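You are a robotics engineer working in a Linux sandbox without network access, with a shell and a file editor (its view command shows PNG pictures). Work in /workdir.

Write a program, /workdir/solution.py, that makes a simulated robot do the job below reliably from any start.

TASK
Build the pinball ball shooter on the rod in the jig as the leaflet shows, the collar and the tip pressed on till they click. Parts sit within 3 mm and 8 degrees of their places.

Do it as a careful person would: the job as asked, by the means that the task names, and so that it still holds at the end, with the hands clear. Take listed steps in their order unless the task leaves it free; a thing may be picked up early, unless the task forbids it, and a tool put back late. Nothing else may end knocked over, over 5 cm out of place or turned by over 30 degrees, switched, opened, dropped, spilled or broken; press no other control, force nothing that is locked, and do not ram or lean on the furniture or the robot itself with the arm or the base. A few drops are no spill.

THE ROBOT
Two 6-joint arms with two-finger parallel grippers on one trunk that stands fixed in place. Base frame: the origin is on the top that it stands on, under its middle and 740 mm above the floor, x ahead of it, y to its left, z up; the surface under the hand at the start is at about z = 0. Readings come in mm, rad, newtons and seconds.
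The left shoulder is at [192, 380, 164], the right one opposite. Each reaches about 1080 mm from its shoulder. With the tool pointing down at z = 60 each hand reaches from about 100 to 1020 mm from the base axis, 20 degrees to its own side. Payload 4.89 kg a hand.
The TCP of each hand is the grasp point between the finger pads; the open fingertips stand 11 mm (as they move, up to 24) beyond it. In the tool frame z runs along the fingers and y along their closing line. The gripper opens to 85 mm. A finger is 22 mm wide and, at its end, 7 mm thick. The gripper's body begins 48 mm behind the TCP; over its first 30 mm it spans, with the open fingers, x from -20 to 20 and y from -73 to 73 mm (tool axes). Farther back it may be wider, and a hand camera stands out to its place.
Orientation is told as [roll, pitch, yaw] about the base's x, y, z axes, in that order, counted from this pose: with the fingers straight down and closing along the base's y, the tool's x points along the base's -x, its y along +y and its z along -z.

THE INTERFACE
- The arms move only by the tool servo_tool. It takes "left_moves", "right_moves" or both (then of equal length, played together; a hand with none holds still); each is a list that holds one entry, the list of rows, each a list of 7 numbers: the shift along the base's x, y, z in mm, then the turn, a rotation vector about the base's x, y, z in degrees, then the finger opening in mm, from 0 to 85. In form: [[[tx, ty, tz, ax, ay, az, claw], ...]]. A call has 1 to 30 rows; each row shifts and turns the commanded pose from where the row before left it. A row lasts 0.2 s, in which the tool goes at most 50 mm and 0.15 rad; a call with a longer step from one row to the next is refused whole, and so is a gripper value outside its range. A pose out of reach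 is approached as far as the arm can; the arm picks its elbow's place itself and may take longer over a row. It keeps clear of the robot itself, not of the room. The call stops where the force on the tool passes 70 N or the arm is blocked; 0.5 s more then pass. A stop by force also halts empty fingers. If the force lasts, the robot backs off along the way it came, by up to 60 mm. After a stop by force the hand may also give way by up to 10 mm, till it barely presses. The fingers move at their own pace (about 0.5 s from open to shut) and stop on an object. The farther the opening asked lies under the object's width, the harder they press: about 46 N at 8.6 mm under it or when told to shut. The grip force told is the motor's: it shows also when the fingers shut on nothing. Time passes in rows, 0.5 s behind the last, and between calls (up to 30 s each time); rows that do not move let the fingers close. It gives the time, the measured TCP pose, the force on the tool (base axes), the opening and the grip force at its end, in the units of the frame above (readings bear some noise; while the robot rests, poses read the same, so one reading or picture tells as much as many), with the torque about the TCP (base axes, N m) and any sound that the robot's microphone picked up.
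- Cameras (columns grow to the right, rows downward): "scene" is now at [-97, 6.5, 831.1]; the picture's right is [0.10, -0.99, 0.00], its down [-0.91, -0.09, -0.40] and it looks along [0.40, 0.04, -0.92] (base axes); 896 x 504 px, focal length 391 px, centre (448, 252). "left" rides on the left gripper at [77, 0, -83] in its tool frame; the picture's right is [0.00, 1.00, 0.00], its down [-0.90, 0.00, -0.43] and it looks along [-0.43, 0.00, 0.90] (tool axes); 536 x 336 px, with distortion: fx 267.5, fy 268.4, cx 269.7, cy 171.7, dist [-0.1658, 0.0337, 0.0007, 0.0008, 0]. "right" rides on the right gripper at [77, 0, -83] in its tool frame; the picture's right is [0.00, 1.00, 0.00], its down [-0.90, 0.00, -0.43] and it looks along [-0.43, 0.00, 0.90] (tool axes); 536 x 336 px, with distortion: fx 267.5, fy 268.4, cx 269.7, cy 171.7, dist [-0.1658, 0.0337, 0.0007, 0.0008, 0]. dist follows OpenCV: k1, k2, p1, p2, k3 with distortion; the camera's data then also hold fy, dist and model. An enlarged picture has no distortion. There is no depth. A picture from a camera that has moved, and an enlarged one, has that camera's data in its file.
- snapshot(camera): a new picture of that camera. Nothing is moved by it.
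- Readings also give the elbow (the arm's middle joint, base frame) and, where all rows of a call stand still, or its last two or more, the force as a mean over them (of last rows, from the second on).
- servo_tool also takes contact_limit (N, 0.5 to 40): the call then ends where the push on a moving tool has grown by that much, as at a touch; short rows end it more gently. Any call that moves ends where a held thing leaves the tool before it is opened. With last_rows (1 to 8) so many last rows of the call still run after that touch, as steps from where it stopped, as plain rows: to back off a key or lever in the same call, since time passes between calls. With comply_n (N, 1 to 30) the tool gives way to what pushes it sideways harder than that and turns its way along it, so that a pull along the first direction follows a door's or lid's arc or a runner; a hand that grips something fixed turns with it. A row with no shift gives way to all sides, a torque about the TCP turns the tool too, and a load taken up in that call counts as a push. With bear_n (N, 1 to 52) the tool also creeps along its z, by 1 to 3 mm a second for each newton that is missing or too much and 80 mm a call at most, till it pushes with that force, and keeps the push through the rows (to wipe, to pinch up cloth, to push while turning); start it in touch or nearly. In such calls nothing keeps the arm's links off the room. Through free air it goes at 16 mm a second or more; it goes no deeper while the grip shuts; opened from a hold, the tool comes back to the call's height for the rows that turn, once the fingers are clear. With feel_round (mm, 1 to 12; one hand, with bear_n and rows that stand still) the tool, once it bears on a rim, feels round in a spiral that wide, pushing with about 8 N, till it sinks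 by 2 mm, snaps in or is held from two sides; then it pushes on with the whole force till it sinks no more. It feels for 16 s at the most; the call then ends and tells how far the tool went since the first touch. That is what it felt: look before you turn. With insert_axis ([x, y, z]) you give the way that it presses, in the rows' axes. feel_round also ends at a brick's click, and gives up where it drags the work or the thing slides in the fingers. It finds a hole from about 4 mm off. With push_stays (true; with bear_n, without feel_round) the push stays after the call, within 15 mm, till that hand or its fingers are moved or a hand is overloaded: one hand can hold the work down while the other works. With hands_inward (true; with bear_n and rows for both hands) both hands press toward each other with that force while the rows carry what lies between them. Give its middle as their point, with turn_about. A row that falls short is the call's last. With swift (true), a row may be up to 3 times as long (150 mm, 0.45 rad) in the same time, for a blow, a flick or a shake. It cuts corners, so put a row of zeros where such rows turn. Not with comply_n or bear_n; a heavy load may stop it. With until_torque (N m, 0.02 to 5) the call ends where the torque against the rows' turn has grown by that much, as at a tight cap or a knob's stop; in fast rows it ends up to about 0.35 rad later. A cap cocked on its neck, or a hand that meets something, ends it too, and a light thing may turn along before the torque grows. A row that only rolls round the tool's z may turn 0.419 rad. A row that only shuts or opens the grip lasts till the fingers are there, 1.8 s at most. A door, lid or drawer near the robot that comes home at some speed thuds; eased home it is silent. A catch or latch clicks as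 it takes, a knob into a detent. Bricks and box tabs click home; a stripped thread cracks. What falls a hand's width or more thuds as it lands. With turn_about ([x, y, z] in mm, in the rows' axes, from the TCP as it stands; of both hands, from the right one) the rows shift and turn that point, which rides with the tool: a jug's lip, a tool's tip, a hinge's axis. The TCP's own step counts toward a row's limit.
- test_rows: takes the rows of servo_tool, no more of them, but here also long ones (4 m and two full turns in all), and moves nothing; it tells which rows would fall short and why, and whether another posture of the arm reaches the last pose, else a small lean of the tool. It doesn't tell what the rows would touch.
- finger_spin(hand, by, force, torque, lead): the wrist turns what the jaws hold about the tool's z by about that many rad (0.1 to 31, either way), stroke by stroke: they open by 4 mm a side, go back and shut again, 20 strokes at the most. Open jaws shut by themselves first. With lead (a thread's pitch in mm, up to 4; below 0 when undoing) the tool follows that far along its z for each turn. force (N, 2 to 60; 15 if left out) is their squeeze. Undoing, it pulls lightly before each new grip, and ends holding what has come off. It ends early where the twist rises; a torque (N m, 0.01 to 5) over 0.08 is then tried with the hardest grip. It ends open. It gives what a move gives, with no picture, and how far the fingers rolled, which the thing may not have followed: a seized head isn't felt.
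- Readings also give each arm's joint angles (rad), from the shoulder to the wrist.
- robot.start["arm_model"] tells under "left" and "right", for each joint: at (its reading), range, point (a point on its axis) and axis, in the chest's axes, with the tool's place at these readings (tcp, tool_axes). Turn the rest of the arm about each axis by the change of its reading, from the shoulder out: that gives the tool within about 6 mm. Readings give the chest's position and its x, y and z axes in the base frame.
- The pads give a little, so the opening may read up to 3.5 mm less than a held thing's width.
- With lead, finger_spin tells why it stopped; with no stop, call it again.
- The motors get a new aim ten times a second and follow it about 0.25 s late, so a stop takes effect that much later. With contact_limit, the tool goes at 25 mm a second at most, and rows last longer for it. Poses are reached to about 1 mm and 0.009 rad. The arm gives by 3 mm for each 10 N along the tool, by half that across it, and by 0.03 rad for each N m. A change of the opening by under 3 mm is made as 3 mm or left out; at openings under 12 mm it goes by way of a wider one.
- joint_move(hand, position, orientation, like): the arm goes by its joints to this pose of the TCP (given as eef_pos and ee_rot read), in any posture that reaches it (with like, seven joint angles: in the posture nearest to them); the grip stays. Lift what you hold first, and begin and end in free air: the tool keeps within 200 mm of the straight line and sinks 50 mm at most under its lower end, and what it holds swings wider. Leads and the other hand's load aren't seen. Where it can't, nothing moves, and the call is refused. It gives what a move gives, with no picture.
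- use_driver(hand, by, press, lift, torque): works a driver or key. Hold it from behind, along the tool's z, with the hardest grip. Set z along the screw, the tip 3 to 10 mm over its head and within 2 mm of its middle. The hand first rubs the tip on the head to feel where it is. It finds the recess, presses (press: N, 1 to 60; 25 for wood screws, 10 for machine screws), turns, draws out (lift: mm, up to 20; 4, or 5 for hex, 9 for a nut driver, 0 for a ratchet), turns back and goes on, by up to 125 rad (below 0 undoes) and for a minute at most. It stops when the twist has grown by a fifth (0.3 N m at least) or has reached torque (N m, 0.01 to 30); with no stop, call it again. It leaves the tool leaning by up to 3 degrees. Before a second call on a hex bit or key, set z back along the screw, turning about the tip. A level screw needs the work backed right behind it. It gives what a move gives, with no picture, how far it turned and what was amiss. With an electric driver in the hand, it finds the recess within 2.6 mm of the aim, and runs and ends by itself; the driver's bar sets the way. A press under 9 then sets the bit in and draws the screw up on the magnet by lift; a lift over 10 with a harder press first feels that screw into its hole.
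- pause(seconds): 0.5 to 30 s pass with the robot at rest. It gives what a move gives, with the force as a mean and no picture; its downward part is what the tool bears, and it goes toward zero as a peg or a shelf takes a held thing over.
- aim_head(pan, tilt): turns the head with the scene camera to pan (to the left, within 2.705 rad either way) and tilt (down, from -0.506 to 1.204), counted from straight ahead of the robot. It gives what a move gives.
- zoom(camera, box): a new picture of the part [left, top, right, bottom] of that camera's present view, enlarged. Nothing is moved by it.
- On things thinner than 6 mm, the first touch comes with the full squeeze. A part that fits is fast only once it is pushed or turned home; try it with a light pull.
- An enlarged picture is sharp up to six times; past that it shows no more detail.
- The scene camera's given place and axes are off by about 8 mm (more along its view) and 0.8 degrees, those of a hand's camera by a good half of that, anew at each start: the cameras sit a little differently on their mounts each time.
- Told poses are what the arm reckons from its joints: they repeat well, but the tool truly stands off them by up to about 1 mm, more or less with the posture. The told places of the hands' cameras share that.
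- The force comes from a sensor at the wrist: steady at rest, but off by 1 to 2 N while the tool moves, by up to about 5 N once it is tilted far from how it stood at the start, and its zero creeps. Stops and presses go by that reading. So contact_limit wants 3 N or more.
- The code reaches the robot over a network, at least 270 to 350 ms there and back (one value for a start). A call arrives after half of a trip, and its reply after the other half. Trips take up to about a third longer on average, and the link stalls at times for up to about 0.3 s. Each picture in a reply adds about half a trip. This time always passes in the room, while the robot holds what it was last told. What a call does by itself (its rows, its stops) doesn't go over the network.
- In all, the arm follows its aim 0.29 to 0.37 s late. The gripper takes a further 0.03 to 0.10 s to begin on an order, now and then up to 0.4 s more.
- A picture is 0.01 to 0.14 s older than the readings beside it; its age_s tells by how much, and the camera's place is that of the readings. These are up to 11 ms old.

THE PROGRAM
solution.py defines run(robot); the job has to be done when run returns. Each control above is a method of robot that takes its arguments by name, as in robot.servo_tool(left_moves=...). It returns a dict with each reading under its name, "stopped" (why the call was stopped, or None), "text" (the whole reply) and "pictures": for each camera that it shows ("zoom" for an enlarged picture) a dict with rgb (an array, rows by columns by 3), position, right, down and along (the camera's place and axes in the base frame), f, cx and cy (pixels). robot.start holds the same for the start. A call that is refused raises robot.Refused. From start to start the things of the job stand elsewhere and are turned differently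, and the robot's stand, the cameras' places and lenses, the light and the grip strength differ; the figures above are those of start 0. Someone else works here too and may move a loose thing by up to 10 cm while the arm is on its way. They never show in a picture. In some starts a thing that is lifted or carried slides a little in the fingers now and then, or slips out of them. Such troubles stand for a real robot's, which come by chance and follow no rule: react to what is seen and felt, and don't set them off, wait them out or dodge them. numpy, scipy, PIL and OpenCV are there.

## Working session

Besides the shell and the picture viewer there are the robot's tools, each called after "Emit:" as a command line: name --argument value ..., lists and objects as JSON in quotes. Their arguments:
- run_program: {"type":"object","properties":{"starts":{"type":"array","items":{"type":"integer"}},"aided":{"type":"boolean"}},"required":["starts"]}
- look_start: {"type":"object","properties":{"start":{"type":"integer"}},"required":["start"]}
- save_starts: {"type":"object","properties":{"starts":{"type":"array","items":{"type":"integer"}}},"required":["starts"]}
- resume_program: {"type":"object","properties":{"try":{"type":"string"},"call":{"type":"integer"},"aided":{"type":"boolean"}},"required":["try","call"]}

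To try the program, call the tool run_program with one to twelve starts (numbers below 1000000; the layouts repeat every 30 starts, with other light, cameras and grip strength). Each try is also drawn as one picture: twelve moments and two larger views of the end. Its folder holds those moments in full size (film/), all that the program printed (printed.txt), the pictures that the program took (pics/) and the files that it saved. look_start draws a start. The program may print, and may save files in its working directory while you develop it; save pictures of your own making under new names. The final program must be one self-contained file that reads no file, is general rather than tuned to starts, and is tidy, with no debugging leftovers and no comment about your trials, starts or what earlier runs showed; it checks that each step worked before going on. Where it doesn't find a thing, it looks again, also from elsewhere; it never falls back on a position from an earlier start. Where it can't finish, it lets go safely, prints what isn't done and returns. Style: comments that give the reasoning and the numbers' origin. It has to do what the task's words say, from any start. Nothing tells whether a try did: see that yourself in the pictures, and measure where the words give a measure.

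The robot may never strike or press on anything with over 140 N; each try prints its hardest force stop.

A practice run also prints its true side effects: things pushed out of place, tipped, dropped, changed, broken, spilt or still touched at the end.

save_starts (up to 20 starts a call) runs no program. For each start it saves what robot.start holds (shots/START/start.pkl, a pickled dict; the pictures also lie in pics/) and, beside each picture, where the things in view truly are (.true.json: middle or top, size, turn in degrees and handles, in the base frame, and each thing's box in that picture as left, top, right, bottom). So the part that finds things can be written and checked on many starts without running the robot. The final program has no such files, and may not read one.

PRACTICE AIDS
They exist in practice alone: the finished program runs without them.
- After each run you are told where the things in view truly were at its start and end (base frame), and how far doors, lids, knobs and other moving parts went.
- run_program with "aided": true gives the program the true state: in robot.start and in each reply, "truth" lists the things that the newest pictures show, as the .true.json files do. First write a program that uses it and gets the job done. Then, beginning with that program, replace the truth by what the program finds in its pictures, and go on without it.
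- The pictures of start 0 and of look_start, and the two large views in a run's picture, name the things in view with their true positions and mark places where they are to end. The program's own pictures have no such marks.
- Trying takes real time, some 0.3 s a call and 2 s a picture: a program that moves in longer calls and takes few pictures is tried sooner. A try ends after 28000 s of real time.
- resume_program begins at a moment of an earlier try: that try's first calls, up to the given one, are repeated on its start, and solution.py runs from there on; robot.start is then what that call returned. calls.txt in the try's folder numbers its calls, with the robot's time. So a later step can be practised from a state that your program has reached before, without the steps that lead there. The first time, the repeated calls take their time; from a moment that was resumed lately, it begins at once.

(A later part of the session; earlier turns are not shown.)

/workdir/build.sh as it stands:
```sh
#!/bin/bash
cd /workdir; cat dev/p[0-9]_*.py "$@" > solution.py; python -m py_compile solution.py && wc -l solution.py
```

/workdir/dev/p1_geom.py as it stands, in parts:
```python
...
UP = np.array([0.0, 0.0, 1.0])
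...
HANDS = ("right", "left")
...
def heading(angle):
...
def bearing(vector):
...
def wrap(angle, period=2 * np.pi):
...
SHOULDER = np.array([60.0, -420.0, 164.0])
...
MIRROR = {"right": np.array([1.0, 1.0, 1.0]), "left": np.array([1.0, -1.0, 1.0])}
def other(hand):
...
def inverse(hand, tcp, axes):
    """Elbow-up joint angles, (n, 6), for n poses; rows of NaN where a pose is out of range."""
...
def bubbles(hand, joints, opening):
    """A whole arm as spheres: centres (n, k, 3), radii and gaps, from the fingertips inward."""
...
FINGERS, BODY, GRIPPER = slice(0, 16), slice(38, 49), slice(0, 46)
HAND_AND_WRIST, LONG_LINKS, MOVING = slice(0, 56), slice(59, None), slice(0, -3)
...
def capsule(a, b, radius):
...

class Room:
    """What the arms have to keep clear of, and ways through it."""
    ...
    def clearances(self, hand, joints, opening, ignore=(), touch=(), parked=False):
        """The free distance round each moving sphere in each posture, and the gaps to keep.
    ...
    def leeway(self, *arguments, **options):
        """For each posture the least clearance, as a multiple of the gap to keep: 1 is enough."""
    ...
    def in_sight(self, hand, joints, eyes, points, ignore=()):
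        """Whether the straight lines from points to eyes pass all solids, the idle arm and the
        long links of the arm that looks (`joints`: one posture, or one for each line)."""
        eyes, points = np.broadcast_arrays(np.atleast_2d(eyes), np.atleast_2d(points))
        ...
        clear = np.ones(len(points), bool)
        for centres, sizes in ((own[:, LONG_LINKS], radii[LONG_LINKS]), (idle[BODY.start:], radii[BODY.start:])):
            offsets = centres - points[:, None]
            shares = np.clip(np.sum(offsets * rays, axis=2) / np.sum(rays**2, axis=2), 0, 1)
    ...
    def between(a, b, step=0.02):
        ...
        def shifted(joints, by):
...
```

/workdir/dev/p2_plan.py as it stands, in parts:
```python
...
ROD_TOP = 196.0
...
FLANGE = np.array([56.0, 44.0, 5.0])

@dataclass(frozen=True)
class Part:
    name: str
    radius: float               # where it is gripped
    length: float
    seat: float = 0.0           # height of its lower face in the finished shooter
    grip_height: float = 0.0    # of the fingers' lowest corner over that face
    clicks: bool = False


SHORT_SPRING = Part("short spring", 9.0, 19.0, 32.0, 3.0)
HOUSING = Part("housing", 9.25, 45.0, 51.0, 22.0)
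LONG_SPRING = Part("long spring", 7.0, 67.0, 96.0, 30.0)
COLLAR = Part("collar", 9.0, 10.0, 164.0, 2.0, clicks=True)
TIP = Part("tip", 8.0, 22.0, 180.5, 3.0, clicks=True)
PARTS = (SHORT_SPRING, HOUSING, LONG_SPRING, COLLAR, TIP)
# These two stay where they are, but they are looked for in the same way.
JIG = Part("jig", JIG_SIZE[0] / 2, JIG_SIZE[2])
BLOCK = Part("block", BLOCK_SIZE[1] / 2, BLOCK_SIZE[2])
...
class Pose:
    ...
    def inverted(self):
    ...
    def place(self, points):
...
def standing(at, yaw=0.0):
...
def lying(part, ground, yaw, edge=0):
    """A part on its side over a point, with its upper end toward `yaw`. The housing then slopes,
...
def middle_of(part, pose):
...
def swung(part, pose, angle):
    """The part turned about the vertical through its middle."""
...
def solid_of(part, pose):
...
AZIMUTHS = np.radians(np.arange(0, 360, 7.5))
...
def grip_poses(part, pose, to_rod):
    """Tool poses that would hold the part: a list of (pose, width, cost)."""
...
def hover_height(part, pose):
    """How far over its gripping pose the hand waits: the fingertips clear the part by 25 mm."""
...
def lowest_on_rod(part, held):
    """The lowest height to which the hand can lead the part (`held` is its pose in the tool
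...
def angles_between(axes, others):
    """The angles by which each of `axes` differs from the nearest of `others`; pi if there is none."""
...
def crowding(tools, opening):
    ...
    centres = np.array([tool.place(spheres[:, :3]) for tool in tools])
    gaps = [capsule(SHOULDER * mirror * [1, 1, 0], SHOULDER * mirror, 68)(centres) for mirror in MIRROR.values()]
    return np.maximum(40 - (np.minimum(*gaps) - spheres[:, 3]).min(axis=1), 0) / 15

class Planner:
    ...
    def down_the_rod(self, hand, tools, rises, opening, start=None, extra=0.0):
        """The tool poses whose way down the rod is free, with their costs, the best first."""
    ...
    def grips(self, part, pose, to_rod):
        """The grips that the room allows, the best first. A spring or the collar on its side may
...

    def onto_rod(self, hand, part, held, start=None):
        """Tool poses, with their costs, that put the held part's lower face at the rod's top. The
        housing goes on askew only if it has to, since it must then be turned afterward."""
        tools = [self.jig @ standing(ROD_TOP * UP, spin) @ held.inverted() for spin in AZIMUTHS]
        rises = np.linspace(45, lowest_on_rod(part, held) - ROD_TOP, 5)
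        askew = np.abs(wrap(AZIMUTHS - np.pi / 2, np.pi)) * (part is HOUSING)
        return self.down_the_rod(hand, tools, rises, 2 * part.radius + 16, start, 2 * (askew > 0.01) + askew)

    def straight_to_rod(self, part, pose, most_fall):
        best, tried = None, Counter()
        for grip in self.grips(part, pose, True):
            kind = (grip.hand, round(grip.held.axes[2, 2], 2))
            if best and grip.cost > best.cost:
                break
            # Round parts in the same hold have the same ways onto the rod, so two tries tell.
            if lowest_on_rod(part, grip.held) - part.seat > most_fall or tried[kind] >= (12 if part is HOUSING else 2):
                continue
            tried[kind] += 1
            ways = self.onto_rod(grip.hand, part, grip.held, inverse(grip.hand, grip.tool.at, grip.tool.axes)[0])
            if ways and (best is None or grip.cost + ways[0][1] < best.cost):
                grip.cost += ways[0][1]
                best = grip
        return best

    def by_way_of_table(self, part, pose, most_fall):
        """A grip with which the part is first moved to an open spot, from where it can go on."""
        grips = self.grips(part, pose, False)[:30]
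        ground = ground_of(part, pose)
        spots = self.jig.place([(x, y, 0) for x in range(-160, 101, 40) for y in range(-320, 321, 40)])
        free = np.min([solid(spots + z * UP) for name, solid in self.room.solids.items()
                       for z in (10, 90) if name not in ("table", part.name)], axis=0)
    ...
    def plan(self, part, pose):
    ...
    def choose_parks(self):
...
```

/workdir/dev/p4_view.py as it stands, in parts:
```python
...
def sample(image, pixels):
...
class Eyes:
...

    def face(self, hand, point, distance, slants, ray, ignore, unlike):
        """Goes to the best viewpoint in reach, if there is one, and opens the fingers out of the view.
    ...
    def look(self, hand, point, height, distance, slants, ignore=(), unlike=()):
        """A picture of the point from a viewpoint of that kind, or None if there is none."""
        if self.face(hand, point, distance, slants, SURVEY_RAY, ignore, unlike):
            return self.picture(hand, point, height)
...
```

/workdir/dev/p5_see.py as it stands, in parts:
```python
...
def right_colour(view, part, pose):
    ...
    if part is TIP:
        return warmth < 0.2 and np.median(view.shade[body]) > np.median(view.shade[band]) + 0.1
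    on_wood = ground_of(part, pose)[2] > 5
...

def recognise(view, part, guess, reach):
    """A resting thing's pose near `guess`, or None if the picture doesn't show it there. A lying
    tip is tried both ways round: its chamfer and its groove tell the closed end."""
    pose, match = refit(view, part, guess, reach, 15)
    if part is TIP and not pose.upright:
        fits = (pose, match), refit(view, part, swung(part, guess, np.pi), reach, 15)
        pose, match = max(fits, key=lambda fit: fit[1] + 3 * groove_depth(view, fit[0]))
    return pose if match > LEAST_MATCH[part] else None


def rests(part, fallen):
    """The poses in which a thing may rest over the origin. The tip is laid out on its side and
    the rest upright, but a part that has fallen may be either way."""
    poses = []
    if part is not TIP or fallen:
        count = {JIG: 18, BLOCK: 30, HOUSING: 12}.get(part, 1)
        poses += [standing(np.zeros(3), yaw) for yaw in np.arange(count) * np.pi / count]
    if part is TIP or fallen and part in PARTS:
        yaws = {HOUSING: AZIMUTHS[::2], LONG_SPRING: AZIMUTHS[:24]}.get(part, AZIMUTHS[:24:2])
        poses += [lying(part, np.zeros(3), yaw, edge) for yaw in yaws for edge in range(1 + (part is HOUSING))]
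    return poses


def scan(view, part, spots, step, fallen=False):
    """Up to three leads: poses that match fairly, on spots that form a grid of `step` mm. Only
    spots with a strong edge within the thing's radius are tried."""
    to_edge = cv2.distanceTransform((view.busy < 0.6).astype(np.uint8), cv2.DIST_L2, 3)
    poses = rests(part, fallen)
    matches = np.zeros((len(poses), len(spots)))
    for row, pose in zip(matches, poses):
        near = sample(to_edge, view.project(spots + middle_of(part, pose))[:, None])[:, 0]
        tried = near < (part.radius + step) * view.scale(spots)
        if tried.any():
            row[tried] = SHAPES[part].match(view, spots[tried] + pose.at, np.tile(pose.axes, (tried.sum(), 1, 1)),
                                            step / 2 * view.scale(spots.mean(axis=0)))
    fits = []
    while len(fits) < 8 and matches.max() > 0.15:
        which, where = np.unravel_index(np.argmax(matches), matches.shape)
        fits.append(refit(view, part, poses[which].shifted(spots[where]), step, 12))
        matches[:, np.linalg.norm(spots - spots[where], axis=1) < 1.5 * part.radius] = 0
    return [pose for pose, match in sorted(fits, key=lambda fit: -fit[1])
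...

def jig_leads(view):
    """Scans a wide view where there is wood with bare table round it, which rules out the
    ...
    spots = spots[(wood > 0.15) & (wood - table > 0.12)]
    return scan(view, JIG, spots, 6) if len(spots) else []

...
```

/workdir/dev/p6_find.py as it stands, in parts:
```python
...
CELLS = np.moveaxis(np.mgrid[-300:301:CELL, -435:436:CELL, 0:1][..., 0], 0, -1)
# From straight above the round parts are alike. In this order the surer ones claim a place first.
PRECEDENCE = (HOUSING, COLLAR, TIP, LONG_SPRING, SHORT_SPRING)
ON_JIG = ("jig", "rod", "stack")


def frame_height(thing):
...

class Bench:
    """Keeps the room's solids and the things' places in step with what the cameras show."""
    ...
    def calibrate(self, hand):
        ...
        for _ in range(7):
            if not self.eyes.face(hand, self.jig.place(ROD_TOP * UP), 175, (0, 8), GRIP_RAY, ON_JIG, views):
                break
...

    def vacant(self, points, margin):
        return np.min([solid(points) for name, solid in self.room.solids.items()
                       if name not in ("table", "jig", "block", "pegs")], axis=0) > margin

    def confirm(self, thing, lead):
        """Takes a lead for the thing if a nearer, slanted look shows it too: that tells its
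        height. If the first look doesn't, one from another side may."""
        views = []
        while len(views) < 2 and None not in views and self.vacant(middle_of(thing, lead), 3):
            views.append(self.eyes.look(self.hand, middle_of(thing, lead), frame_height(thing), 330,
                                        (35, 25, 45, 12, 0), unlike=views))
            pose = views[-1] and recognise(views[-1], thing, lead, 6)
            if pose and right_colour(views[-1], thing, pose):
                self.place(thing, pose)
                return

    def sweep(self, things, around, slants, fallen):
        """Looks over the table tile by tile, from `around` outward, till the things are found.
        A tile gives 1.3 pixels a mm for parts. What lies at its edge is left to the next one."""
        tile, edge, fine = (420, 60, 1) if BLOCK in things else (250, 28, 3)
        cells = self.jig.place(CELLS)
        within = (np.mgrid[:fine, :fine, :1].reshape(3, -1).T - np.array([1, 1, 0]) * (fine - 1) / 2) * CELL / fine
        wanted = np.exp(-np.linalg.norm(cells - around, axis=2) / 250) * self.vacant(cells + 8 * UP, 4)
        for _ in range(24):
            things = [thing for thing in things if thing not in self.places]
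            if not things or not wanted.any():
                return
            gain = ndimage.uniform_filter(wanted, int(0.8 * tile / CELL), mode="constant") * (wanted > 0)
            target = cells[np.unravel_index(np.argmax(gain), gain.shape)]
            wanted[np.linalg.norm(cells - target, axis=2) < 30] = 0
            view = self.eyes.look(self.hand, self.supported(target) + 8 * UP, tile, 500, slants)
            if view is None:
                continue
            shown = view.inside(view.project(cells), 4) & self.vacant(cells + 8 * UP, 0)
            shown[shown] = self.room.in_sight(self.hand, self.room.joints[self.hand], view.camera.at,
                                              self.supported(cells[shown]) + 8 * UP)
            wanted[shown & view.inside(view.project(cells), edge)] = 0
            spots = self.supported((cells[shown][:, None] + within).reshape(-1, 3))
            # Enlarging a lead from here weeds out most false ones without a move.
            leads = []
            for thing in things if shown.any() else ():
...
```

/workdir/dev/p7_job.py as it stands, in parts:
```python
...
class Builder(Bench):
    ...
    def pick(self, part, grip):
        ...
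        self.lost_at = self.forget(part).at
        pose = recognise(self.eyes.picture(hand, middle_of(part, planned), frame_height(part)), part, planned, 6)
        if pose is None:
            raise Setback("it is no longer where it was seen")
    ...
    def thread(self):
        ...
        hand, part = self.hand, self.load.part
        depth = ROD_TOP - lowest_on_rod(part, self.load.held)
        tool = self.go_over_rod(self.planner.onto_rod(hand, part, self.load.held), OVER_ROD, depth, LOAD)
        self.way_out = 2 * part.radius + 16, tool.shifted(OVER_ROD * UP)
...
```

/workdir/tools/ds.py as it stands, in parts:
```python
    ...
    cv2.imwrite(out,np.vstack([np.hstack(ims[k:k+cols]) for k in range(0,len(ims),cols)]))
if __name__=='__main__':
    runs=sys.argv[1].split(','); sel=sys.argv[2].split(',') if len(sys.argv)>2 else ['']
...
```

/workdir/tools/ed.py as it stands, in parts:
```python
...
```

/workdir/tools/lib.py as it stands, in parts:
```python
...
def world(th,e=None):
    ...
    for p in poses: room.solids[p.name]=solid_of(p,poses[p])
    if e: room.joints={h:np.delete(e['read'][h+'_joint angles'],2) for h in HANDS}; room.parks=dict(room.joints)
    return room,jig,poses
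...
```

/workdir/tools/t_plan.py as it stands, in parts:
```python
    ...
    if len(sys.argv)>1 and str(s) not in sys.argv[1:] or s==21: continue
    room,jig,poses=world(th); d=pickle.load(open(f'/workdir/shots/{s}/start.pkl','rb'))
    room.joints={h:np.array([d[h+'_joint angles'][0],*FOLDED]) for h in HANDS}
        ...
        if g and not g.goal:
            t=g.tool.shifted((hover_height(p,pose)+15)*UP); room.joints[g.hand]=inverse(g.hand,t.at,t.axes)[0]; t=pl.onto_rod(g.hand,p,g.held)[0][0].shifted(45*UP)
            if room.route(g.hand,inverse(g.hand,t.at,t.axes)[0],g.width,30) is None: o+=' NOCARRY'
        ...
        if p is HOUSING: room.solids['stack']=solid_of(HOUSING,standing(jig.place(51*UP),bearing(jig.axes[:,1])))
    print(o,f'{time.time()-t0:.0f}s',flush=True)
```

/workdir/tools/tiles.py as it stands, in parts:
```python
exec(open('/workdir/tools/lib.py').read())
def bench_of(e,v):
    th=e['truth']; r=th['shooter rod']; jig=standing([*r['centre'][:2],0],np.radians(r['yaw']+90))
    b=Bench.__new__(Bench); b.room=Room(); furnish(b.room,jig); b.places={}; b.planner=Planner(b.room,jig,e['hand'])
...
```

View /workdir/view/a.png

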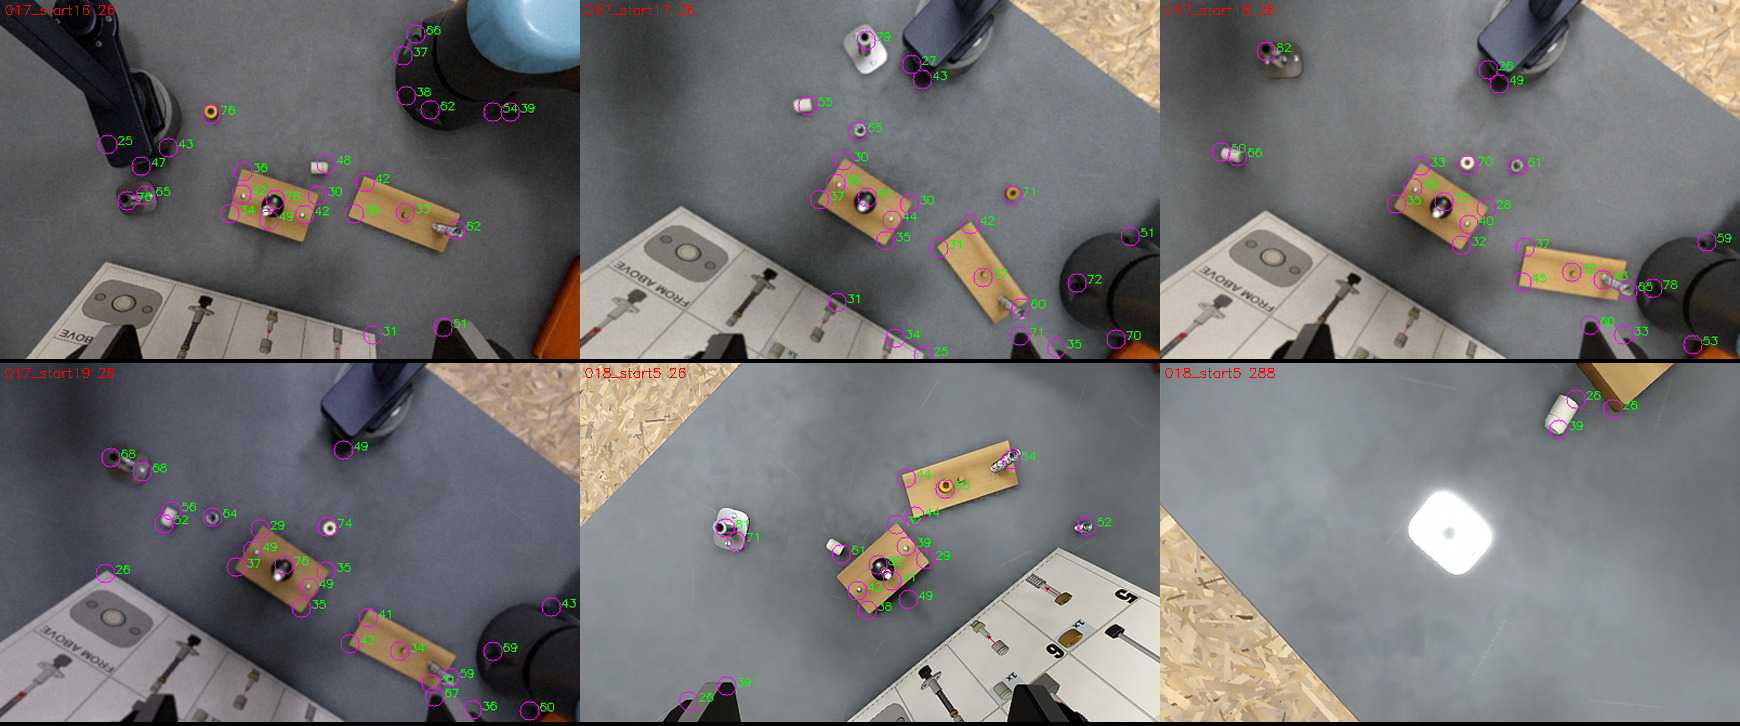

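```bash
cd /workdir && cp -r dev /tmp/dev_before_blobs && cat > /tmp/e.py <<'E'
import sys; sys.path.insert(0,'/workdir/tools')
from ed import Ed
with Ed('p1_geom.py') as r:
    r('''        """Whether the straight lines from points to eyes pass all solids, the idle arm and the
        long links of the arm that looks (`joints`: one posture, or one for each line)."""''',
      '''        """Whether the straight lines from points to eyes pass all solids, the idle arm, and the
        fingers and long links of the arm that looks (`joints`: one posture, or one for each line)."""''')
    r('''        for centres, sizes in ((own[:, LONG_LINKS], radii[LONG_LINKS]), (idle[BODY.start:], radii[BODY.start:])):
''','''        for centres, sizes in ((own[:, FINGERS], radii[FINGERS] + 5), (own[:, LONG_LINKS], radii[LONG_LINKS]),
                               (idle[BODY.start:], radii[BODY.start:])):
''')
with Ed('p5_see.py') as r:
    r('''        return warmth < 0.2 and np.median''','''        return np.median(view.warmth[body]) < 0.2 and np.median''')
    r.between('def recognise(','def jig_leads','''def recognise(view, part, guess, reach):
    """A resting thing's pose near `guess`, and its merit: over 1 if the picture shows it there.
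    A lying tip is tried both ways round: its chamfer and its groove tell the closed end."""
    pose, match = refit(view, part, guess, reach, 15)
    if part is TIP and not pose.upright:
        fits = (pose, match), refit(view, part, swung(part, guess, np.pi), reach, 15)
        pose, match = max(fits, key=lambda fit: fit[1] + 3 * max(groove_depth(view, fit[0]), 0))
    return pose, match / LEAST_MATCH[part]


def rests(part, fallen=False):
    """The ways in which a thing may rest over the origin, each a list of poses at all turns. The
    tip is laid out on its side and the rest upright, but a part that has fallen may be either way."""
    count = {JIG: 18, BLOCK: 30, HOUSING: 12}.get(part, 1)
    yaws = {HOUSING: AZIMUTHS[::2], TIP: AZIMUTHS[::2], LONG_SPRING: AZIMUTHS[:24]}.get(part, AZIMUTHS[:24:2])
    upright = [standing(np.zeros(3), yaw) for yaw in np.arange(count) * np.pi / count]
    on_its_side = [lying(part, np.zeros(3), yaw, edge) for yaw in yaws for edge in range(1 + (part is HOUSING))]
    return [upright, on_its_side] if fallen else [on_its_side if part is TIP else upright]


def scan(view, part, poses, spots, step):
    """Three fits, as (pose, merit) and the best first, of the poses on a grid of `step` mm."""
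    blur = step / 2 * view.scale(spots.mean(axis=0))
    matches = np.array([SHAPES[part].match(view, spots + pose.at, np.tile(pose.axes, (len(spots), 1, 1)), blur)
                        for pose in poses])
    fits = []
    for _ in range(3):
        which, where = np.unravel_index(np.argmax(matches), matches.shape)
        fits.append(recognise(view, part, poses[which].shifted(spots[where]), step + 1))
        matches[:, np.linalg.norm(spots - spots[where], axis=1) < 0.7 * part.radius] = -1
    return sorted(fits, key=lambda fit: -fit[1])


def blobs(view, points, shown):
    """Those of a grid of points at which edges of many directions crowd together, the clearest
    first. Parts give 0.4 or more, a box's corner about 0.3 and a straight edge nothing."""
    pixels, spread = view.project(points), round(6 * view.scale(points[shown].mean(axis=0)))
    crowd = (sample(cv2.GaussianBlur(view.busy, (0, 0), spread), pixels) - np.abs(view.edges(pixels, spread))) * shown
    peaks = (crowd == ndimage.maximum_filter(crowd, 5)) & (crowd > 0.27)
    return points[peaks][np.argsort(-crowd[peaks])]


''')
    r("    return scan(view, JIG, spots, 6) if len(spots) else []","    fits = scan(view, JIG, *rests(JIG), spots, 6) if len(spots) else []\n    return [pose for pose, merit in fits if merit > 0.7]")
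with Ed('p6_find.py') as r:
    r.between("# From straight above the round parts","ON_JIG =","")
    r('''ON_JIG = ("jig", "rod", "stack")
''','''ON_JIG = ("jig", "rod", "stack")
TILE = 420.0        # height of a picture for searching; the smallest part is 14 pixels wide in it
''')
    r('''class Bench:''','''@dataclass
class Lead:
    """What something in a picture may be."""
    thing: Part
    pose: Pose
    merit: float = 1.0

    @property
    def middle(self):
        return middle_of(self.thing, self.pose)


def best_first(leads):
    return sorted(leads, key=lambda lead: -lead.merit)


class Bench:''')
    r.between("    def vacant(",None,'''    def vacant(self, points, margin):
        solids = [solid for name, solid in self.room.solids.items() if name not in ("table", "jig", "block", "pegs")]
        return np.min([solid(points) for solid in solids + ARM_BASES], axis=0) > margin

    def confirm(self, leads):
        """Takes that one of rival leads which a nearer look bears out best. It is slanted, which
        tells heights, and spares metal the glare. If it bears out none, one from another side may."""
        leads = [lead for lead in leads if lead.thing not in self.places and self.vacant(lead.middle, 3)]
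        views, fits = [], []
        for _ in range(2):
            if fits or not (leads and self.eyes.face(self.hand, leads[0].middle, 330, (35, 25, 45, 12, 0), unlike=views)):
                break
            for lead in leads:
                views.append(self.eyes.picture(self.hand, lead.middle, frame_height(lead.thing)))
                fit = Lead(lead.thing, *recognise(views[-1], lead.thing, lead.pose, 6))
                if fit.merit > 1 and right_colour(views[-1], fit.thing, fit.pose):
                    fits.append(fit)
        for fit in best_first(fits)[:1]:
            self.place(fit.thing, fit.pose)

    def readings(self, blob, parts, fallen):
        """Enlarges a blob, and tells what it may be: each part, resting each way, that matches there."""
        view, leads = self.eyes.picture(self.hand, blob, 115), []
        spots = self.supported(blob * [1, 1, 0] + np.mgrid[-75:76:2.5, -75:76:2.5, 0:1].reshape(3, -1).T)
        spots = spots[self.vacant(spots + 8 * UP, 2)]
        for part, poses in [(part, poses) for part in parts for poses in rests(part, fallen)]:
            apart = np.abs(view.project(spots + middle_of(part, poses[0])) - view.project(blob)) / view.scale(blob)
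            near = spots[apart < part.length / 2 + part.radius]
            if len(near):
                leads.append(Lead(part, *scan(view, part, poses, near, 2.5)[0]))
        return [lead for lead in best_first(leads)[:4] if lead.merit > 0.9]

    def sweep(self, things, around, slants, fallen=False):
        """Looks over the table tile by tile, from `around` outward, till the things are found.
        What is hidden or lies at a tile's edge is left to another one."""
        cells = self.jig.place(CELLS)
        points, edge = self.supported(cells) + 8 * UP, 60 if BLOCK in things else 25
        wanted = np.exp(-np.linalg.norm(cells - around, axis=2) / 250) * self.vacant(points, 4)
        for _ in range(14):
            things = [thing for thing in things if thing not in self.places]
            if not things or not wanted.any():
                return
            gain = ndimage.uniform_filter(wanted, int(0.7 * TILE / CELL), mode="constant") * (wanted > 0)
            target = points[np.unravel_index(np.argmax(gain), gain.shape)]
            view = self.eyes.look(self.hand, target, TILE, 500, slants)
            shown = np.zeros(wanted.shape, bool)
            if view:
                shown = view.inside(view.project(points), edge) & self.vacant(points, 0) & (wanted > 0)
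                shown[shown] = self.room.in_sight(self.hand, self.room.joints[self.hand], view.camera.at, points[shown])
            wanted[shown | (np.linalg.norm(points - target, axis=2) < 30)] = 0
            if not shown.any():
                continue
            if BLOCK in things:
                rivals = [[Lead(BLOCK, *fit)] for fit in scan(view, BLOCK, *rests(BLOCK), cells[shown], CELL) if fit[1] > 0.7]
            else:
                rivals = [self.readings(blob, things, fallen) for blob in blobs(view, points, shown)[:16]]
            for leads in sorted(filter(None, rivals), key=lambda leads: -leads[0].merit):
                self.confirm(leads)

    def survey(self, parts, around, fallen):
        """Checks the places that are known and looks for the rest: from nearly above, then at a
        slant, then with the other hand. The block comes first, since parts may stand on it."""
        for lead in [Lead(thing, self.forget(thing)) for thing in (BLOCK, *PARTS) if thing in self.places]:
            self.confirm([lead])
        for switch, slants in ((False, (15, 0, 30, 45)), (False, (35, 45, 20)), (True, (15, 0, 30, 45))):
            if all(part in self.places for part in parts):
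                return
            if switch:
                self.use(other(self.hand))
            self.sweep([BLOCK], around, slants)
            self.sweep(parts, around, slants, fallen)
            fallen = True
''')
    r("self.eyes.face(hand, self.jig.place(ROD_TOP * UP), 175, (0, 8), GRIP_RAY, ON_JIG, views)","self.eyes.face(hand, self.jig.place(ROD_TOP * UP), 175, (0, 8), ON_JIG, views, GRIP_RAY)")
with Ed('p4_view.py') as r:
    r("def face(self, hand, point, distance, slants, ray, ignore, unlike):","def face(self, hand, point, distance, slants, ignore=(), unlike=(), ray=SURVEY_RAY):")
    r("self.face(hand, point, distance, slants, SURVEY_RAY, ignore, unlike)","self.face(hand, point, distance, slants, ignore, unlike)")
with Ed('p1_geom.py') as r:
    r('''class Room:''','''ARM_BASES = [capsule(SHOULDER * mirror * [1, 1, 0], SHOULDER * mirror, 68) for mirror in MIRROR.values()]


class Room:''')
with Ed('p2_plan.py') as r:
    r('''    gaps = [capsule(SHOULDER * mirror * [1, 1, 0], SHOULDER * mirror, 68)(centres) for mirror in MIRROR.values()]
    return np.maximum(40 - (np.minimum(*gaps) - spheres[:, 3]).min(axis=1), 0) / 15''','''    gaps = np.minimum(*(base(centres) for base in ARM_BASES)) - spheres[:, 3]
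    return np.maximum(40 - gaps.min(axis=1), 0) / 15''')
with Ed('p7_job.py') as r:
    r('''        pose = recognise(self.eyes.picture(hand, middle_of(part, planned), frame_height(part)), part, planned, 6)
        if pose is None:''','''        view = self.eyes.picture(hand, middle_of(part, planned), frame_height(part))
        pose, merit = recognise(view, part, planned, 6)
        if merit < 1:''')
E
python /tmp/e.py && ./build.sh && cat > tools/t_read.py <<'E'
exec(open('/workdir/tools/tiles.py').read())
pat,fallen,share=sys.argv[1],int(sys.argv[2]),sys.argv[3]; k=0; T=[]; res={}; false=[]
class FE:
    def picture(s,*a): return s.v
for e in newset(pat):
    if not e['tag'].startswith('lead') or e['part'] is BLOCK or 'shooter rod' not in e['truth']: continue
    v=view_of(e,e['mount']); b,cells,shown=bench_of(e,v); b.eyes=FE(); b.eyes.v=v
    ray=v.camera.axes@[(268-v.centre.real)/v.focal,(168-v.centre.imag)/v.focal,1]; blob=v.camera.at+ray*(8-v.camera.at[2])/ray[2]
    blob=b.supported(blob[None]*[1,1,0])[0]+8*UP; blob=v.camera.at+ray*(blob[2]-v.camera.at[2])/ray[2]
    near=[(p,e['truth'][n]) for p,n in NAMES.items() if n in e['now'] and abs(v.project(np.array(e['truth'][n]['centre'],float))-complex(268,168))/v.scale(blob)<p.length/2+p.radius-2 and e['truth'][n]['centre'][2]<46 and np.linalg.norm(np.array(e['truth'][n]['centre'][:2])-b.jig.at[:2])>6]
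    k+=1
    if k%int(share[2])!=int(share[0]): continue
    t0=time.time(); L=b.readings(blob+np.r_[np.random.uniform(-3,3,2),0],PARTS,fallen); T.append(time.time()-t0)
    txt=[f'{l.thing.name[:5]}{"|" if l.pose.upright else "-"}{l.merit:.2f}' for l in L]
    if not near: false.append(txt[0] if txt else ''); continue
    p,t=near[0]; up=t['tilt']<45 or t['tilt']>135
    good=[l.thing is p and l.pose.upright==up and np.linalg.norm((l.middle-t['centre'])[:2])<4 and (up and p is not HOUSING or abs(wrap(np.degrees(bearing(l.pose.axes[:,0 if up else 2]))-t['yaw'],180))<12) for l in L]
    res.setdefault(p.name,[]).append(good.index(True) if any(good) else 9)
    if not any(good): print('MISS',e['run'],e['n'],p.name,t['tilt'],txt)
for p,r in res.items(): print(p,dict(Counter(r)))
print('false',len(false),sum(map(bool,false)),sorted(filter(None,false),key=lambda s:s[-4:])[-14:]); print('time',np.mean(T))
E
export OMP_NUM_THREADS=1 OPENBLAS_NUM_THREADS=1; (timeout 560 python tools/t_read.py '017_*' 0 0/2 > /tmp/s0.txt 2>&1 &) ; timeout 560 python tools/t_read.py '018_*' 1 0/4 2>&1 | tail -40; sleep 5; cat /tmp/s0.txt
```

```text
1701 solution.py
MISS 018_start21 223 housing 107 ['long -1.46', 'housi-1.44', 'long |1.39', 'short-1.35']
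MISS 018_start4 41 tip 90 ['tip-1.21', 'long -1.20', 'short-0.98', 'colla-0.95']
MISS 018_start5 619 tip 90 ['tip-1.46', 'long -1.06']
tip {0: 5, 9: 2, 1: 1}
collar {0: 4}
long spring {0: 13, 1: 1}
housing {1: 3, 9: 1, 0: 7}
short spring {1: 2}
false 106 86 ['long -1.51', 'long -1.55', 'long |1.56', 'short|1.57', 'long -1.57', 'long |1.57', 'long -1.58', 'long -1.58', 'long -1.60', 'long -1.66', 'short|1.74', 'short|1.74', 'long |1.79', 'short|1.87']
time 1.2483384461238467
MISS 017_start16 39 tip 90 ['tip-1.23', 'short|1.17', 'long |1.12']
MISS 017_start21 125 tip 90 ['tip-1.15', 'short|0.98']
MISS 017_start23 389 tip 107 ['tip-1.02', 'short|0.95']
MISS 017_start24 85 tip 90 ['tip-1.15', 'short|1.09', 'long |1.05']
MISS 017_start26 46 tip 90 ['tip-1.19', 'short|0.96']
MISS 017_start26 60 tip 90 ['tip-1.17', 'short|0.92']
collar {0: 22}
tip {9: 6, 0: 16}
housing {0: 22}
long spring {0: 17}
short spring {0: 6, 1: 8}
false 57 28 ['tip-1.10', 'tip-1.13', 'long |1.14', 'long |1.14', 'long |1.14', 'short|1.44', 'long |1.46', 'short|1.47', 'short|1.50', 'short|1.62', 'short|1.72', 'long |1.75', 'short|1.84', 'short|1.91']
time 0.37649553781980044
```

```bash
cd /workdir && cat > /tmp/e.py <<'E'
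import sys; sys.path.insert(0,'/workdir/tools')
from ed import Ed
with Ed('p5_see.py') as r:
    r('''    """Three fits, as (pose, merit) and the best first, of the poses on a grid of `step` mm."""''','''    """Four different fits, as (pose, merit) and the best first, of the poses on a grid of `step` mm."""''')
    r('''    for _ in range(3):
        which''','''    for _ in range(4):
        which''')
    r('''        matches[:, np.linalg.norm(spots - spots[where], axis=1) < 0.7 * part.radius] = -1
''','''        alike = angles_between(np.array([pose.axes for pose in poses]), poses[which].axes) < 0.6
        matches[np.ix_(alike, np.linalg.norm(spots - spots[where], axis=1) < 0.7 * part.radius)] = -1
''')
    r('''        return warmth > 0.15
''','''        return warmth > 0.15 or np.percentile(view.rgb[body], 70) > 225     # glare leaves no colour
''')
with Ed('p6_find.py') as r:
    r('''            if len(near):
                leads.append(Lead(part, *scan(view, part, poses, near, 2.5)[0]))
        return [lead for lead in best_first(leads)[:4] if lead.merit > 0.9]''','''            for pose, merit in scan(view, part, poses, near, 2.5)[:1] if len(near) else ():
                if merit > 0.9 and right_colour(view, part, pose):
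                    leads.append(Lead(part, pose, merit))
        return best_first(leads)[:4]''')
E
python /tmp/e.py && ./build.sh; sed -i "s/    if not near: false.append(txt\[0\] if txt else ''); continue/    if not near:\n        false.append(txt[0] if txt else '')\n        if L and L[0].merit>1.1: IT.append((draw(v,[(SHAPES[L[0].thing],L[0].pose)],1),f\"{e['run'][-7:]} {e['n']} {txt[:2]}\"))\n        continue/; s/^pat,fallen/IT=[]; pat,fallen/; s/    if not any(good): print(\(.*\))$/    if not any(good): print(\1); L and IT.insert(0,(draw(v,[(SHAPES[L[0].thing],L[0].pose)],1),f\"MISS {e['n']} {txt[:2]}\"))/" tools/t_read.py; echo "montage(IT[:24],f'/workdir/view/r{fallen}.png',6,290)" >> tools/t_read.py
export OMP_NUM_THREADS=1 OPENBLAS_NUM_THREADS=1; (timeout 560 python tools/t_read.py '017_*' 0 0/2 > /tmp/s0.txt 2>&1 &) ; timeout 560 python tools/t_read.py '018_*' 1 0/4 2>&1 | tail -40; sleep 5; cat /tmp/s0.txt
```

```text
1703 solution.py
MISS 018_start21 223 housing 107 ['housi-1.44', 'long |1.38']
MISS 018_start5 619 tip 90 ['tip-1.47']
tip {0: 6, 1: 1, 9: 1}
collar {0: 4}
long spring {0: 14}
housing {1: 1, 9: 1, 0: 9}
short spring {1: 2}
false 106 42 ['short-1.18', 'short-1.18', 'colla-1.26', 'long |1.41', 'housi-1.42', 'short|1.47', 'tip-1.49', 'long -1.52', 'long |1.56', 'colla|1.76', 'short|1.78', 'long |1.80', 'short|1.82', 'short|1.83']
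time 1.3583650062824117
MISS 017_start23 389 tip 107 ['tip-1.02', 'short|0.96']
collar {0: 22}
tip {0: 21, 9: 1}
housing {0: 22}
long spring {0: 17}
short spring {0: 6, 1: 8}
false 57 18 ['tip-1.02', 'short|1.05', 'short|1.13', 'long |1.13', 'long |1.15', 'long |1.15', 'short|1.45', 'long |1.46', 'short|1.47', 'long |1.75', 'short|1.77', 'short|1.88', 'short|1.89', 'short|1.91']
time 0.4041393283125642
```

View /workdir/view/r1.png

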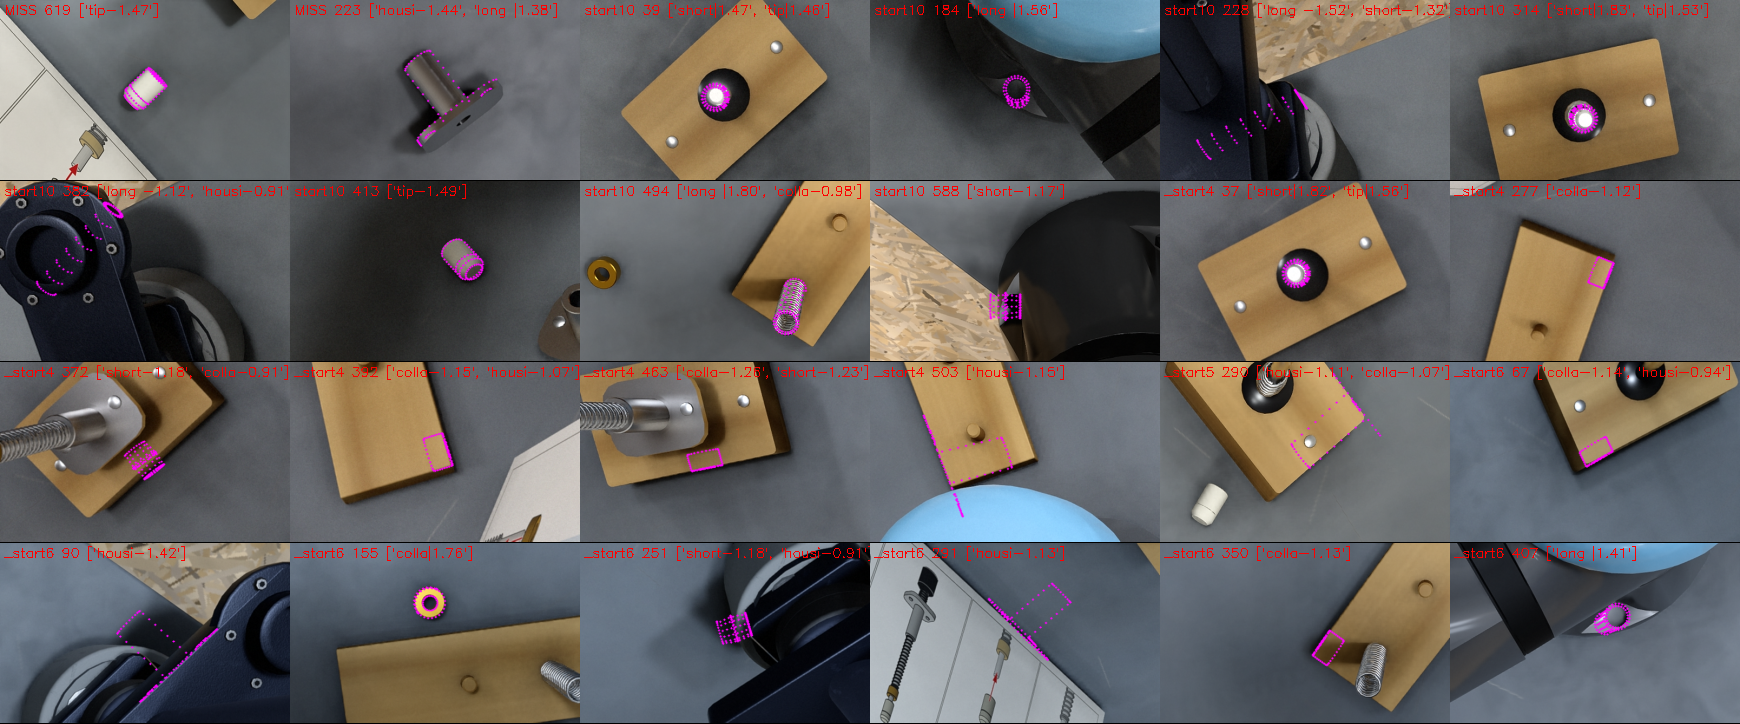

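```bash
cd /workdir && cat > /tmp/e.py <<'E'
import sys; sys.path.insert(0,'/workdir/tools')
from ed import Ed
with Ed('p5_see.py') as r:
    r('''    HOUSING: Shape([loop(FLANGE[:2], FLANGE[2], 1, rounding=12, count=48),
''','''    HOUSING: Shape([loop(FLANGE[:2], FLANGE[2], 1, rounding=12, count=48),
                    loop(FLANGE[:2], 0, -1, outer=False, rounding=12, count=48), loop(5.5, 0, -1, outer=False),
''')
E
python /tmp/e.py; cat > tools/t_mc.py <<'E'
exec(open('/workdir/tools/lib.py').read())
L=layouts(); L[21]=load('017_start21')[-1]['truth']
def case(seed,mode):
    rng=np.random.default_rng(seed); s=seed%30; th=L[s]; room,jig,poses=world(th); d=pickle.load(open(f'/workdir/shots/{s}/start.pkl','rb'))
    if not poses: return None
    room.joints={h:np.array([d[h+'_joint angles'][0],*FOLDED]) for h in HANDS}
    hand=min(HANDS,key=lambda h:abs(np.linalg.norm(SHOULDER*MIRROR[h]-jig.at)-560))
    pl=Planner(room,jig,hand); pl.choose_parks(); room.joints=dict(room.parks)
    cand=[p for p in poses if mode=='moved' or p is not TIP]
    if not cand: return None
    p=cand[rng.integers(len(cand))]; k=PARTS.index(p)
    for q in PARTS[:k+1]: room.solids.pop(q.name,None)
    st=[solid_of(q,jig@standing(q.seat*UP,np.pi/2)) for q in PARTS[:k]]
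    if st: room.solids['stack']=lambda x:np.min([f(x) for f in st],axis=0)
    for _ in range(200):
        g=poses[p].at*[1,1,0]+rng.uniform(*((50,100) if mode=='moved' else (5,80)))*heading(rng.uniform(0,7))
        on='block' in room.solids and room.solids['block'](g+5*UP)<=0; g=g+10*on*UP
        pose=lying(p,g,rng.uniform(0,7),rng.integers(2) if p is HOUSING else 0) if p is TIP or mode=='lying' else standing(g,rng.uniform(0,7))
        pts=pose.place(SHAPES[p].rows[:,0])
        if min(f(pts).min() for n,f in [*room.solids.items(),*enumerate(ARM_BASES)] if n!='table' and not(on and n=='block'))>(5 if mode=='moved' else 1) and -310<jig.inverted().place(g)[0]: break
    else: return None
    room.solids[p.name]=solid_of(p,pose); return pl,p,pose
if __name__=='__main__':
    mode=sys.argv[1]; R={}
    for seed in (range(*map(int,sys.argv[2].split(':'))) if ':' in sys.argv[2] else map(int,sys.argv[2].split(','))):
        c=case(seed,mode)
        if not c: continue
        pl,p,pose=c; t0=time.time(); g=pl.plan(p,pose)
        R.setdefault(p.name,Counter())['none' if g is None else 'move' if g.goal else 'direct']+=1
        if g is None or time.time()-t0>20:
            pts=pose.place(SHAPES[p].rows[:,0]); near=sorted((round(f(pts).min()),str(n)) for n,f in [*pl.room.solids.items(),*enumerate(ARM_BASES)] if n not in('table',p.name))[:2]
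            print(seed,p.name,'NONE' if g is None else 'slow',pose.at.round(),near,'grips',len(pl.grips(p,pose,True)),len(pl.grips(p,pose,False)),f'{time.time()-t0:.0f}s',flush=True)
    print(mode,{k:dict(v) for k,v in R.items()})
E
export OMP_NUM_THREADS=1 OPENBLAS_NUM_THREADS=1; (timeout 560 python tools/t_mc.py moved 0:300 > /tmp/s0.txt 2>&1 &) ; timeout 560 python tools/t_mc.py lying 0:150 2>&1 | tail -50; sleep 5; cat /tmp/s0.txt
```

```text
6 housing NONE [223. -98.  22.] [(84, 'jig'), (92, 'tip')] grips 5 5 36s
9 housing NONE [ 19. 157.  22.] [(39, 'jig'), (67, 'stack')] grips 0 0 0s
11 short spring NONE [94. 94.  9.] [(42, 'block'), (75, 'pegs')] grips 12 58 83s
14 short spring NONE [229. 283.   9.] [(50, 'collar'), (76, 'leaflet')] grips 9 66 24s
23 short spring NONE [107. 176.   9.] [(33, 'block'), (61, 'pegs')] grips 9 65 68s
27 short spring NONE [228. 348.   9.] [(76, 'block'), (95, '1')] grips 8 61 46s
30 short spring NONE [270. 411.   9.] [(68, 'collar'), (104, 'leaflet')] grips 4 25 33s
34 short spring NONE [175. 283.   9.] [(24, 'block'), (31, 'collar')] grips 6 47 43s
35 short spring NONE [ 491. -352.    9.] [(35, 'leaflet'), (140, 'block')] grips 0 0 0s
37 short spring NONE [120.  29.   9.] [(64, 'jig'), (70, 'foot')] grips 6 26 58s
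38 short spring NONE [126.  79.   9.] [(34, 'jig'), (66, 'rod')] grips 7 37 63s
41 housing NONE [ 384. -134.   22.] [(20, 'leaflet'), (83, 'tip')] grips 5 5 51s
42 short spring NONE [358. 394.   9.] [(60, 'leaflet'), (111, 'long spring')] grips 4 25 14s
26 tip NONE [172.  72.   8.] [(15, 'jig'), (45, 'rod')] grips 0 0 0s
47 short spring NONE [80. -9.  0.] [(20, 'foot'), (22, 'housing')] grips 0 0 1s
78 collar NONE [78. 12.  0.] [(18, 'foot'), (61, 'plate')] grips 0 0 1s
85 collar NONE [80.  3.  0.] [(19, 'foot'), (61, 'plate')] grips 0 0 1s
107 short spring NONE [ 98. -26.   0.] [(9, 'housing'), (42, 'foot')] grips 0 0 1s
146 tip NONE [60. 37.  8.] [(8, 'foot'), (56, 'plate')] grips 0 0 0s
moved {'tip': {'move': 5, 'direct': 56, 'none': 2}, 'long spring': {'direct': 63, 'move': 1}, 'collar': {'direct': 61, 'none': 2}, 'short spring': {'direct': 54, 'none': 2}, 'housing': {'direct': 54}}
```

```bash
cd /workdir && cat > /tmp/e.py <<'E'
import sys; sys.path.insert(0,'/workdir/tools')
from ed import Ed
with Ed('p2_plan.py') as r:
    r.between('''    def onto_rod(''','''    def by_way_of_table''','''    def onto_rod(self, hand, part, held, start=None):
        """Tool poses, with their costs, that put the held part's lower face at the rod's top, and
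        how far down it can be led from there: a hand that is nearly level has to stop higher up.
        The housing goes on askew only if it has to, since it must then be turned afterward."""
        tools = [self.jig @ standing(ROD_TOP * UP, spin) @ held.inverted() for spin in AZIMUTHS]
        askew = np.abs(wrap(AZIMUTHS - np.pi / 2, np.pi)) * (part is HOUSING)
        for stop in (0, 10, 30, 55, 100):
            depth = max(ROD_TOP - lowest_on_rod(part, held) - stop, ROD_TOP - TIP.seat)
            ways = self.down_the_rod(hand, tools, np.linspace(45, -depth, 5), 2 * part.radius + 16, start,
                                     2 * (askew > 0.01) + askew + stop / 60)
            if ways:
                break
        return ways, depth

    def straight_to_rod(self, part, pose, most_fall):
        best, tried = None, Counter()
        for grip in self.grips(part, pose, True):
            kind = (grip.hand, round(grip.held.axes[2, 2], 2))
            if best and grip.cost > best.cost:
                break
            # Round parts in the same hold have the same ways onto the rod, so two tries tell.
            if tried[kind] >= (12 if part is HOUSING else 2):
                continue
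            tried[kind] += 1
            ways, depth = self.onto_rod(grip.hand, part, grip.held, inverse(grip.hand, grip.tool.at, grip.tool.axes)[0])
            if ways and ROD_TOP - depth - part.seat <= most_fall and (not best or grip.cost + ways[0][1] < best.cost):
                best = replace(grip, cost=grip.cost + ways[0][1])
        return best

''')
with Ed('p7_job.py') as r:
    r('''        depth = ROD_TOP - lowest_on_rod(part, self.load.held)
        tool = self.go_over_rod(self.planner.onto_rod(hand, part, self.load.held), OVER_ROD, depth, LOAD)''','''        ways, depth = self.planner.onto_rod(hand, part, self.load.held)
        tool = self.go_over_rod(ways, OVER_ROD, depth, LOAD)''')
E
python /tmp/e.py; sed -i 's/pl.onto_rod(g.hand,p,g.held)\[0\]\[0\]/pl.onto_rod(g.hand,p,g.held)[0][0][0]/' tools/t_plan.py
cat > /tmp/why.py <<'E'
import sys; A=sys.argv[1:]; __name__='x'; exec(open('/workdir/tools/t_mc.py').read())
for seed in map(int,A[1].split(',')):
    pl,p,pose=case(seed,A[0]); print('---',seed,p.name,pose.at.round(),pose.axes[:,2],'jig',pl.jig.at[:2],round(np.degrees(bearing(pl.jig.axes[:,0])))); out=[]
    for tool,w,c in grip_poses(p,pose,False):
        for h in HANDS:
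            rises=np.linspace(0,hover_height(p,pose)+15,5); J=inverse(h,tool.at+rises[:,None]*UP,tool.axes)
            if np.isnan(J).any(): continue
            lw=pl.room.leeway(h,J,w+6,(p.name,),['table','block'],True); out.append((lw.min(),h,tool,w,J[lw.argmin()],lw.argmin()))
    print(len(out),'in range')
    for lw,h,tool,w,J,k in sorted(out,key=lambda o:-o[0])[:3]:
        cl,g=pl.room.clearances(h,J,w+6,(p.name,),['table','block'],True); i=(cl[0]/g).argmin(); c,r,_=bubbles(h,J,w+6)
        who=min((f(c[0,i]),n) for n,f in pl.room.solids.items() if n!=p.name)
        print(f'  {lw:.2f}',h,'lean',round(np.degrees(np.arcsin(tool.axes[2,0]))),'rise',k,'sphere',i,'clear',round(cl[0,i],1),who[1],round(who[0]-r[i],1))
E
export OMP_NUM_THREADS=1 OPENBLAS_NUM_THREADS=1; (timeout 500 python tools/t_mc.py lying 0:150 > /tmp/s0.txt 2>&1 &) ; python /tmp/why.py moved 26,47,78,85,107,146; python /tmp/why.py lying 9,35; sleep 200; cat /tmp/s0.txt
```

```text
--- 26 tip [172.  72.   8.] [ 0.27 -0.96  0.  ] jig [232.  74.] 12
171 in range
  -0.34 right lean 48 rise 0 sphere 10 clear -0.7 jig -0.7
  -0.48 left lean 24 rise 1 sphere 40 clear -2.9 stack -2.9
  -0.48 right lean 24 rise 1 sphere 40 clear -2.9 stack -2.9
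--- 47 short spring [80. -9.  0.] [0. 0. 1.] jig [232.  74.] 12
528 in range
  -2.05 right lean 45 rise 4 sphere 10 clear -4.1 plate -4.1
  -2.05 left lean 45 rise 4 sphere 10 clear -4.1 plate -4.1
  -3.25 left lean 45 rise 4 sphere 10 clear -6.5 plate -6.5
--- 78 collar [78. 12.  0.] [0. 0. 1.] jig [232.22  72.31] 12
527 in range
  -2.35 left lean 45 rise 4 sphere 13 clear -4.7 plate -4.7
  -2.35 right lean 45 rise 4 sphere 13 clear -4.7 plate -4.7
  -2.47 left lean 15 rise 4 sphere 14 clear -4.9 plate -4.9
--- 85 collar [80.  3.  0.] [0. 0. 1.] jig [232.  74.] 12
527 in range
  -2.04 left lean 45 rise 4 sphere 10 clear -4.1 plate -4.1
  -2.04 right lean 45 rise 4 sphere 10 clear -4.1 plate -4.1
  -2.33 left lean -15 rise 4 sphere 8 clear -4.7 plate -4.7
--- 107 short spring [ 98. -26.   0.] [0. 0. 1.] jig [232.  74.] 12
517 in range
  0.76 left lean 30 rise 4 sphere 3 clear 1.5 plate 1.5
  0.76 right lean -30 rise 4 sphere 0 clear 1.5 plate 1.5
  0.76 right lean 30 rise 4 sphere 3 clear 1.5 plate 1.5
--- 146 tip [60. 37.  8.] [-0.72  0.69  0.  ] jig [232.  74.] 12
191 in range
  -2.89 right lean 48 rise 4 sphere 10 clear -5.8 plate -5.8
  -3.32 right lean -12 rise 4 sphere 7 clear -6.6 plate -6.6
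  -3.32 left lean -12 rise 4 sphere 7 clear -6.6 plate -6.6
--- 9 housing [ 19. 157.  22.] [ 0.64 -0.71 -0.3 ] jig [116.  88.] -33
8 in range
  0.18 right lean -12 rise 0 sphere 45 clear 1.8 rod 1.8
  0.18 left lean -12 rise 0 sphere 45 clear 1.8 rod 1.8
  -0.10 left lean 0 rise 0 sphere 40 clear -0.6 rod -0.6
--- 35 short spring [ 491. -352.    9.] [0.94 0.34 0.  ] jig [ 374. -633.] 12
130 in range
  0.26 left lean 48 rise 0 sphere 28 clear 0.8 leaflet 0.8
  -0.56 left lean 48 rise 0 sphere 28 clear -1.7 leaflet -1.7
  -1.12 right lean -36 rise 0 sphere 16 clear -3.4 leaflet -3.4
9 housing NONE [ 19. 157.  22.] [(39, 'jig'), (67, 'stack')] grips 0 0 0s
35 short spring NONE [ 491. -352.    9.] [(35, 'leaflet'), (140, 'block')] grips 0 0 0s
53 collar NONE [247.   4.   9.] [(7, 'jig'), (50, 'stack')] grips 0 0 0s
63 housing NONE [ 64. -92.  27.] [(18, 'foot'), (29, 'tip')] grips 0 0 0s
82 long spring NONE [ 90. 332.   7.] [(17, '1'), (88, 'collar')] grips 0 0 0s
94 short spring NONE [195. 141.   9.] [(11, 'jig'), (61, 'rod')] grips 0 0 0s
115 long spring NONE [152. 311.   7.] [(3, 'block'), (25, 'pegs')] grips 0 0 0s
118 housing NONE [  2. 208.  22.] [(66, 'tip'), (107, '1')] grips 0 0 0s
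149 housing NONE [  52. -102.   27.] [(50, 'leaflet'), (51, 'foot')] grips 2 2 23s
lying {'collar': {'direct': 42, 'none': 1}, 'housing': {'direct': 28, 'none': 4, 'move': 1}, 'long spring': {'move': 8, 'direct': 29, 'none': 2}, 'short spring': {'direct': 32, 'none': 2, 'move': 1}}
```

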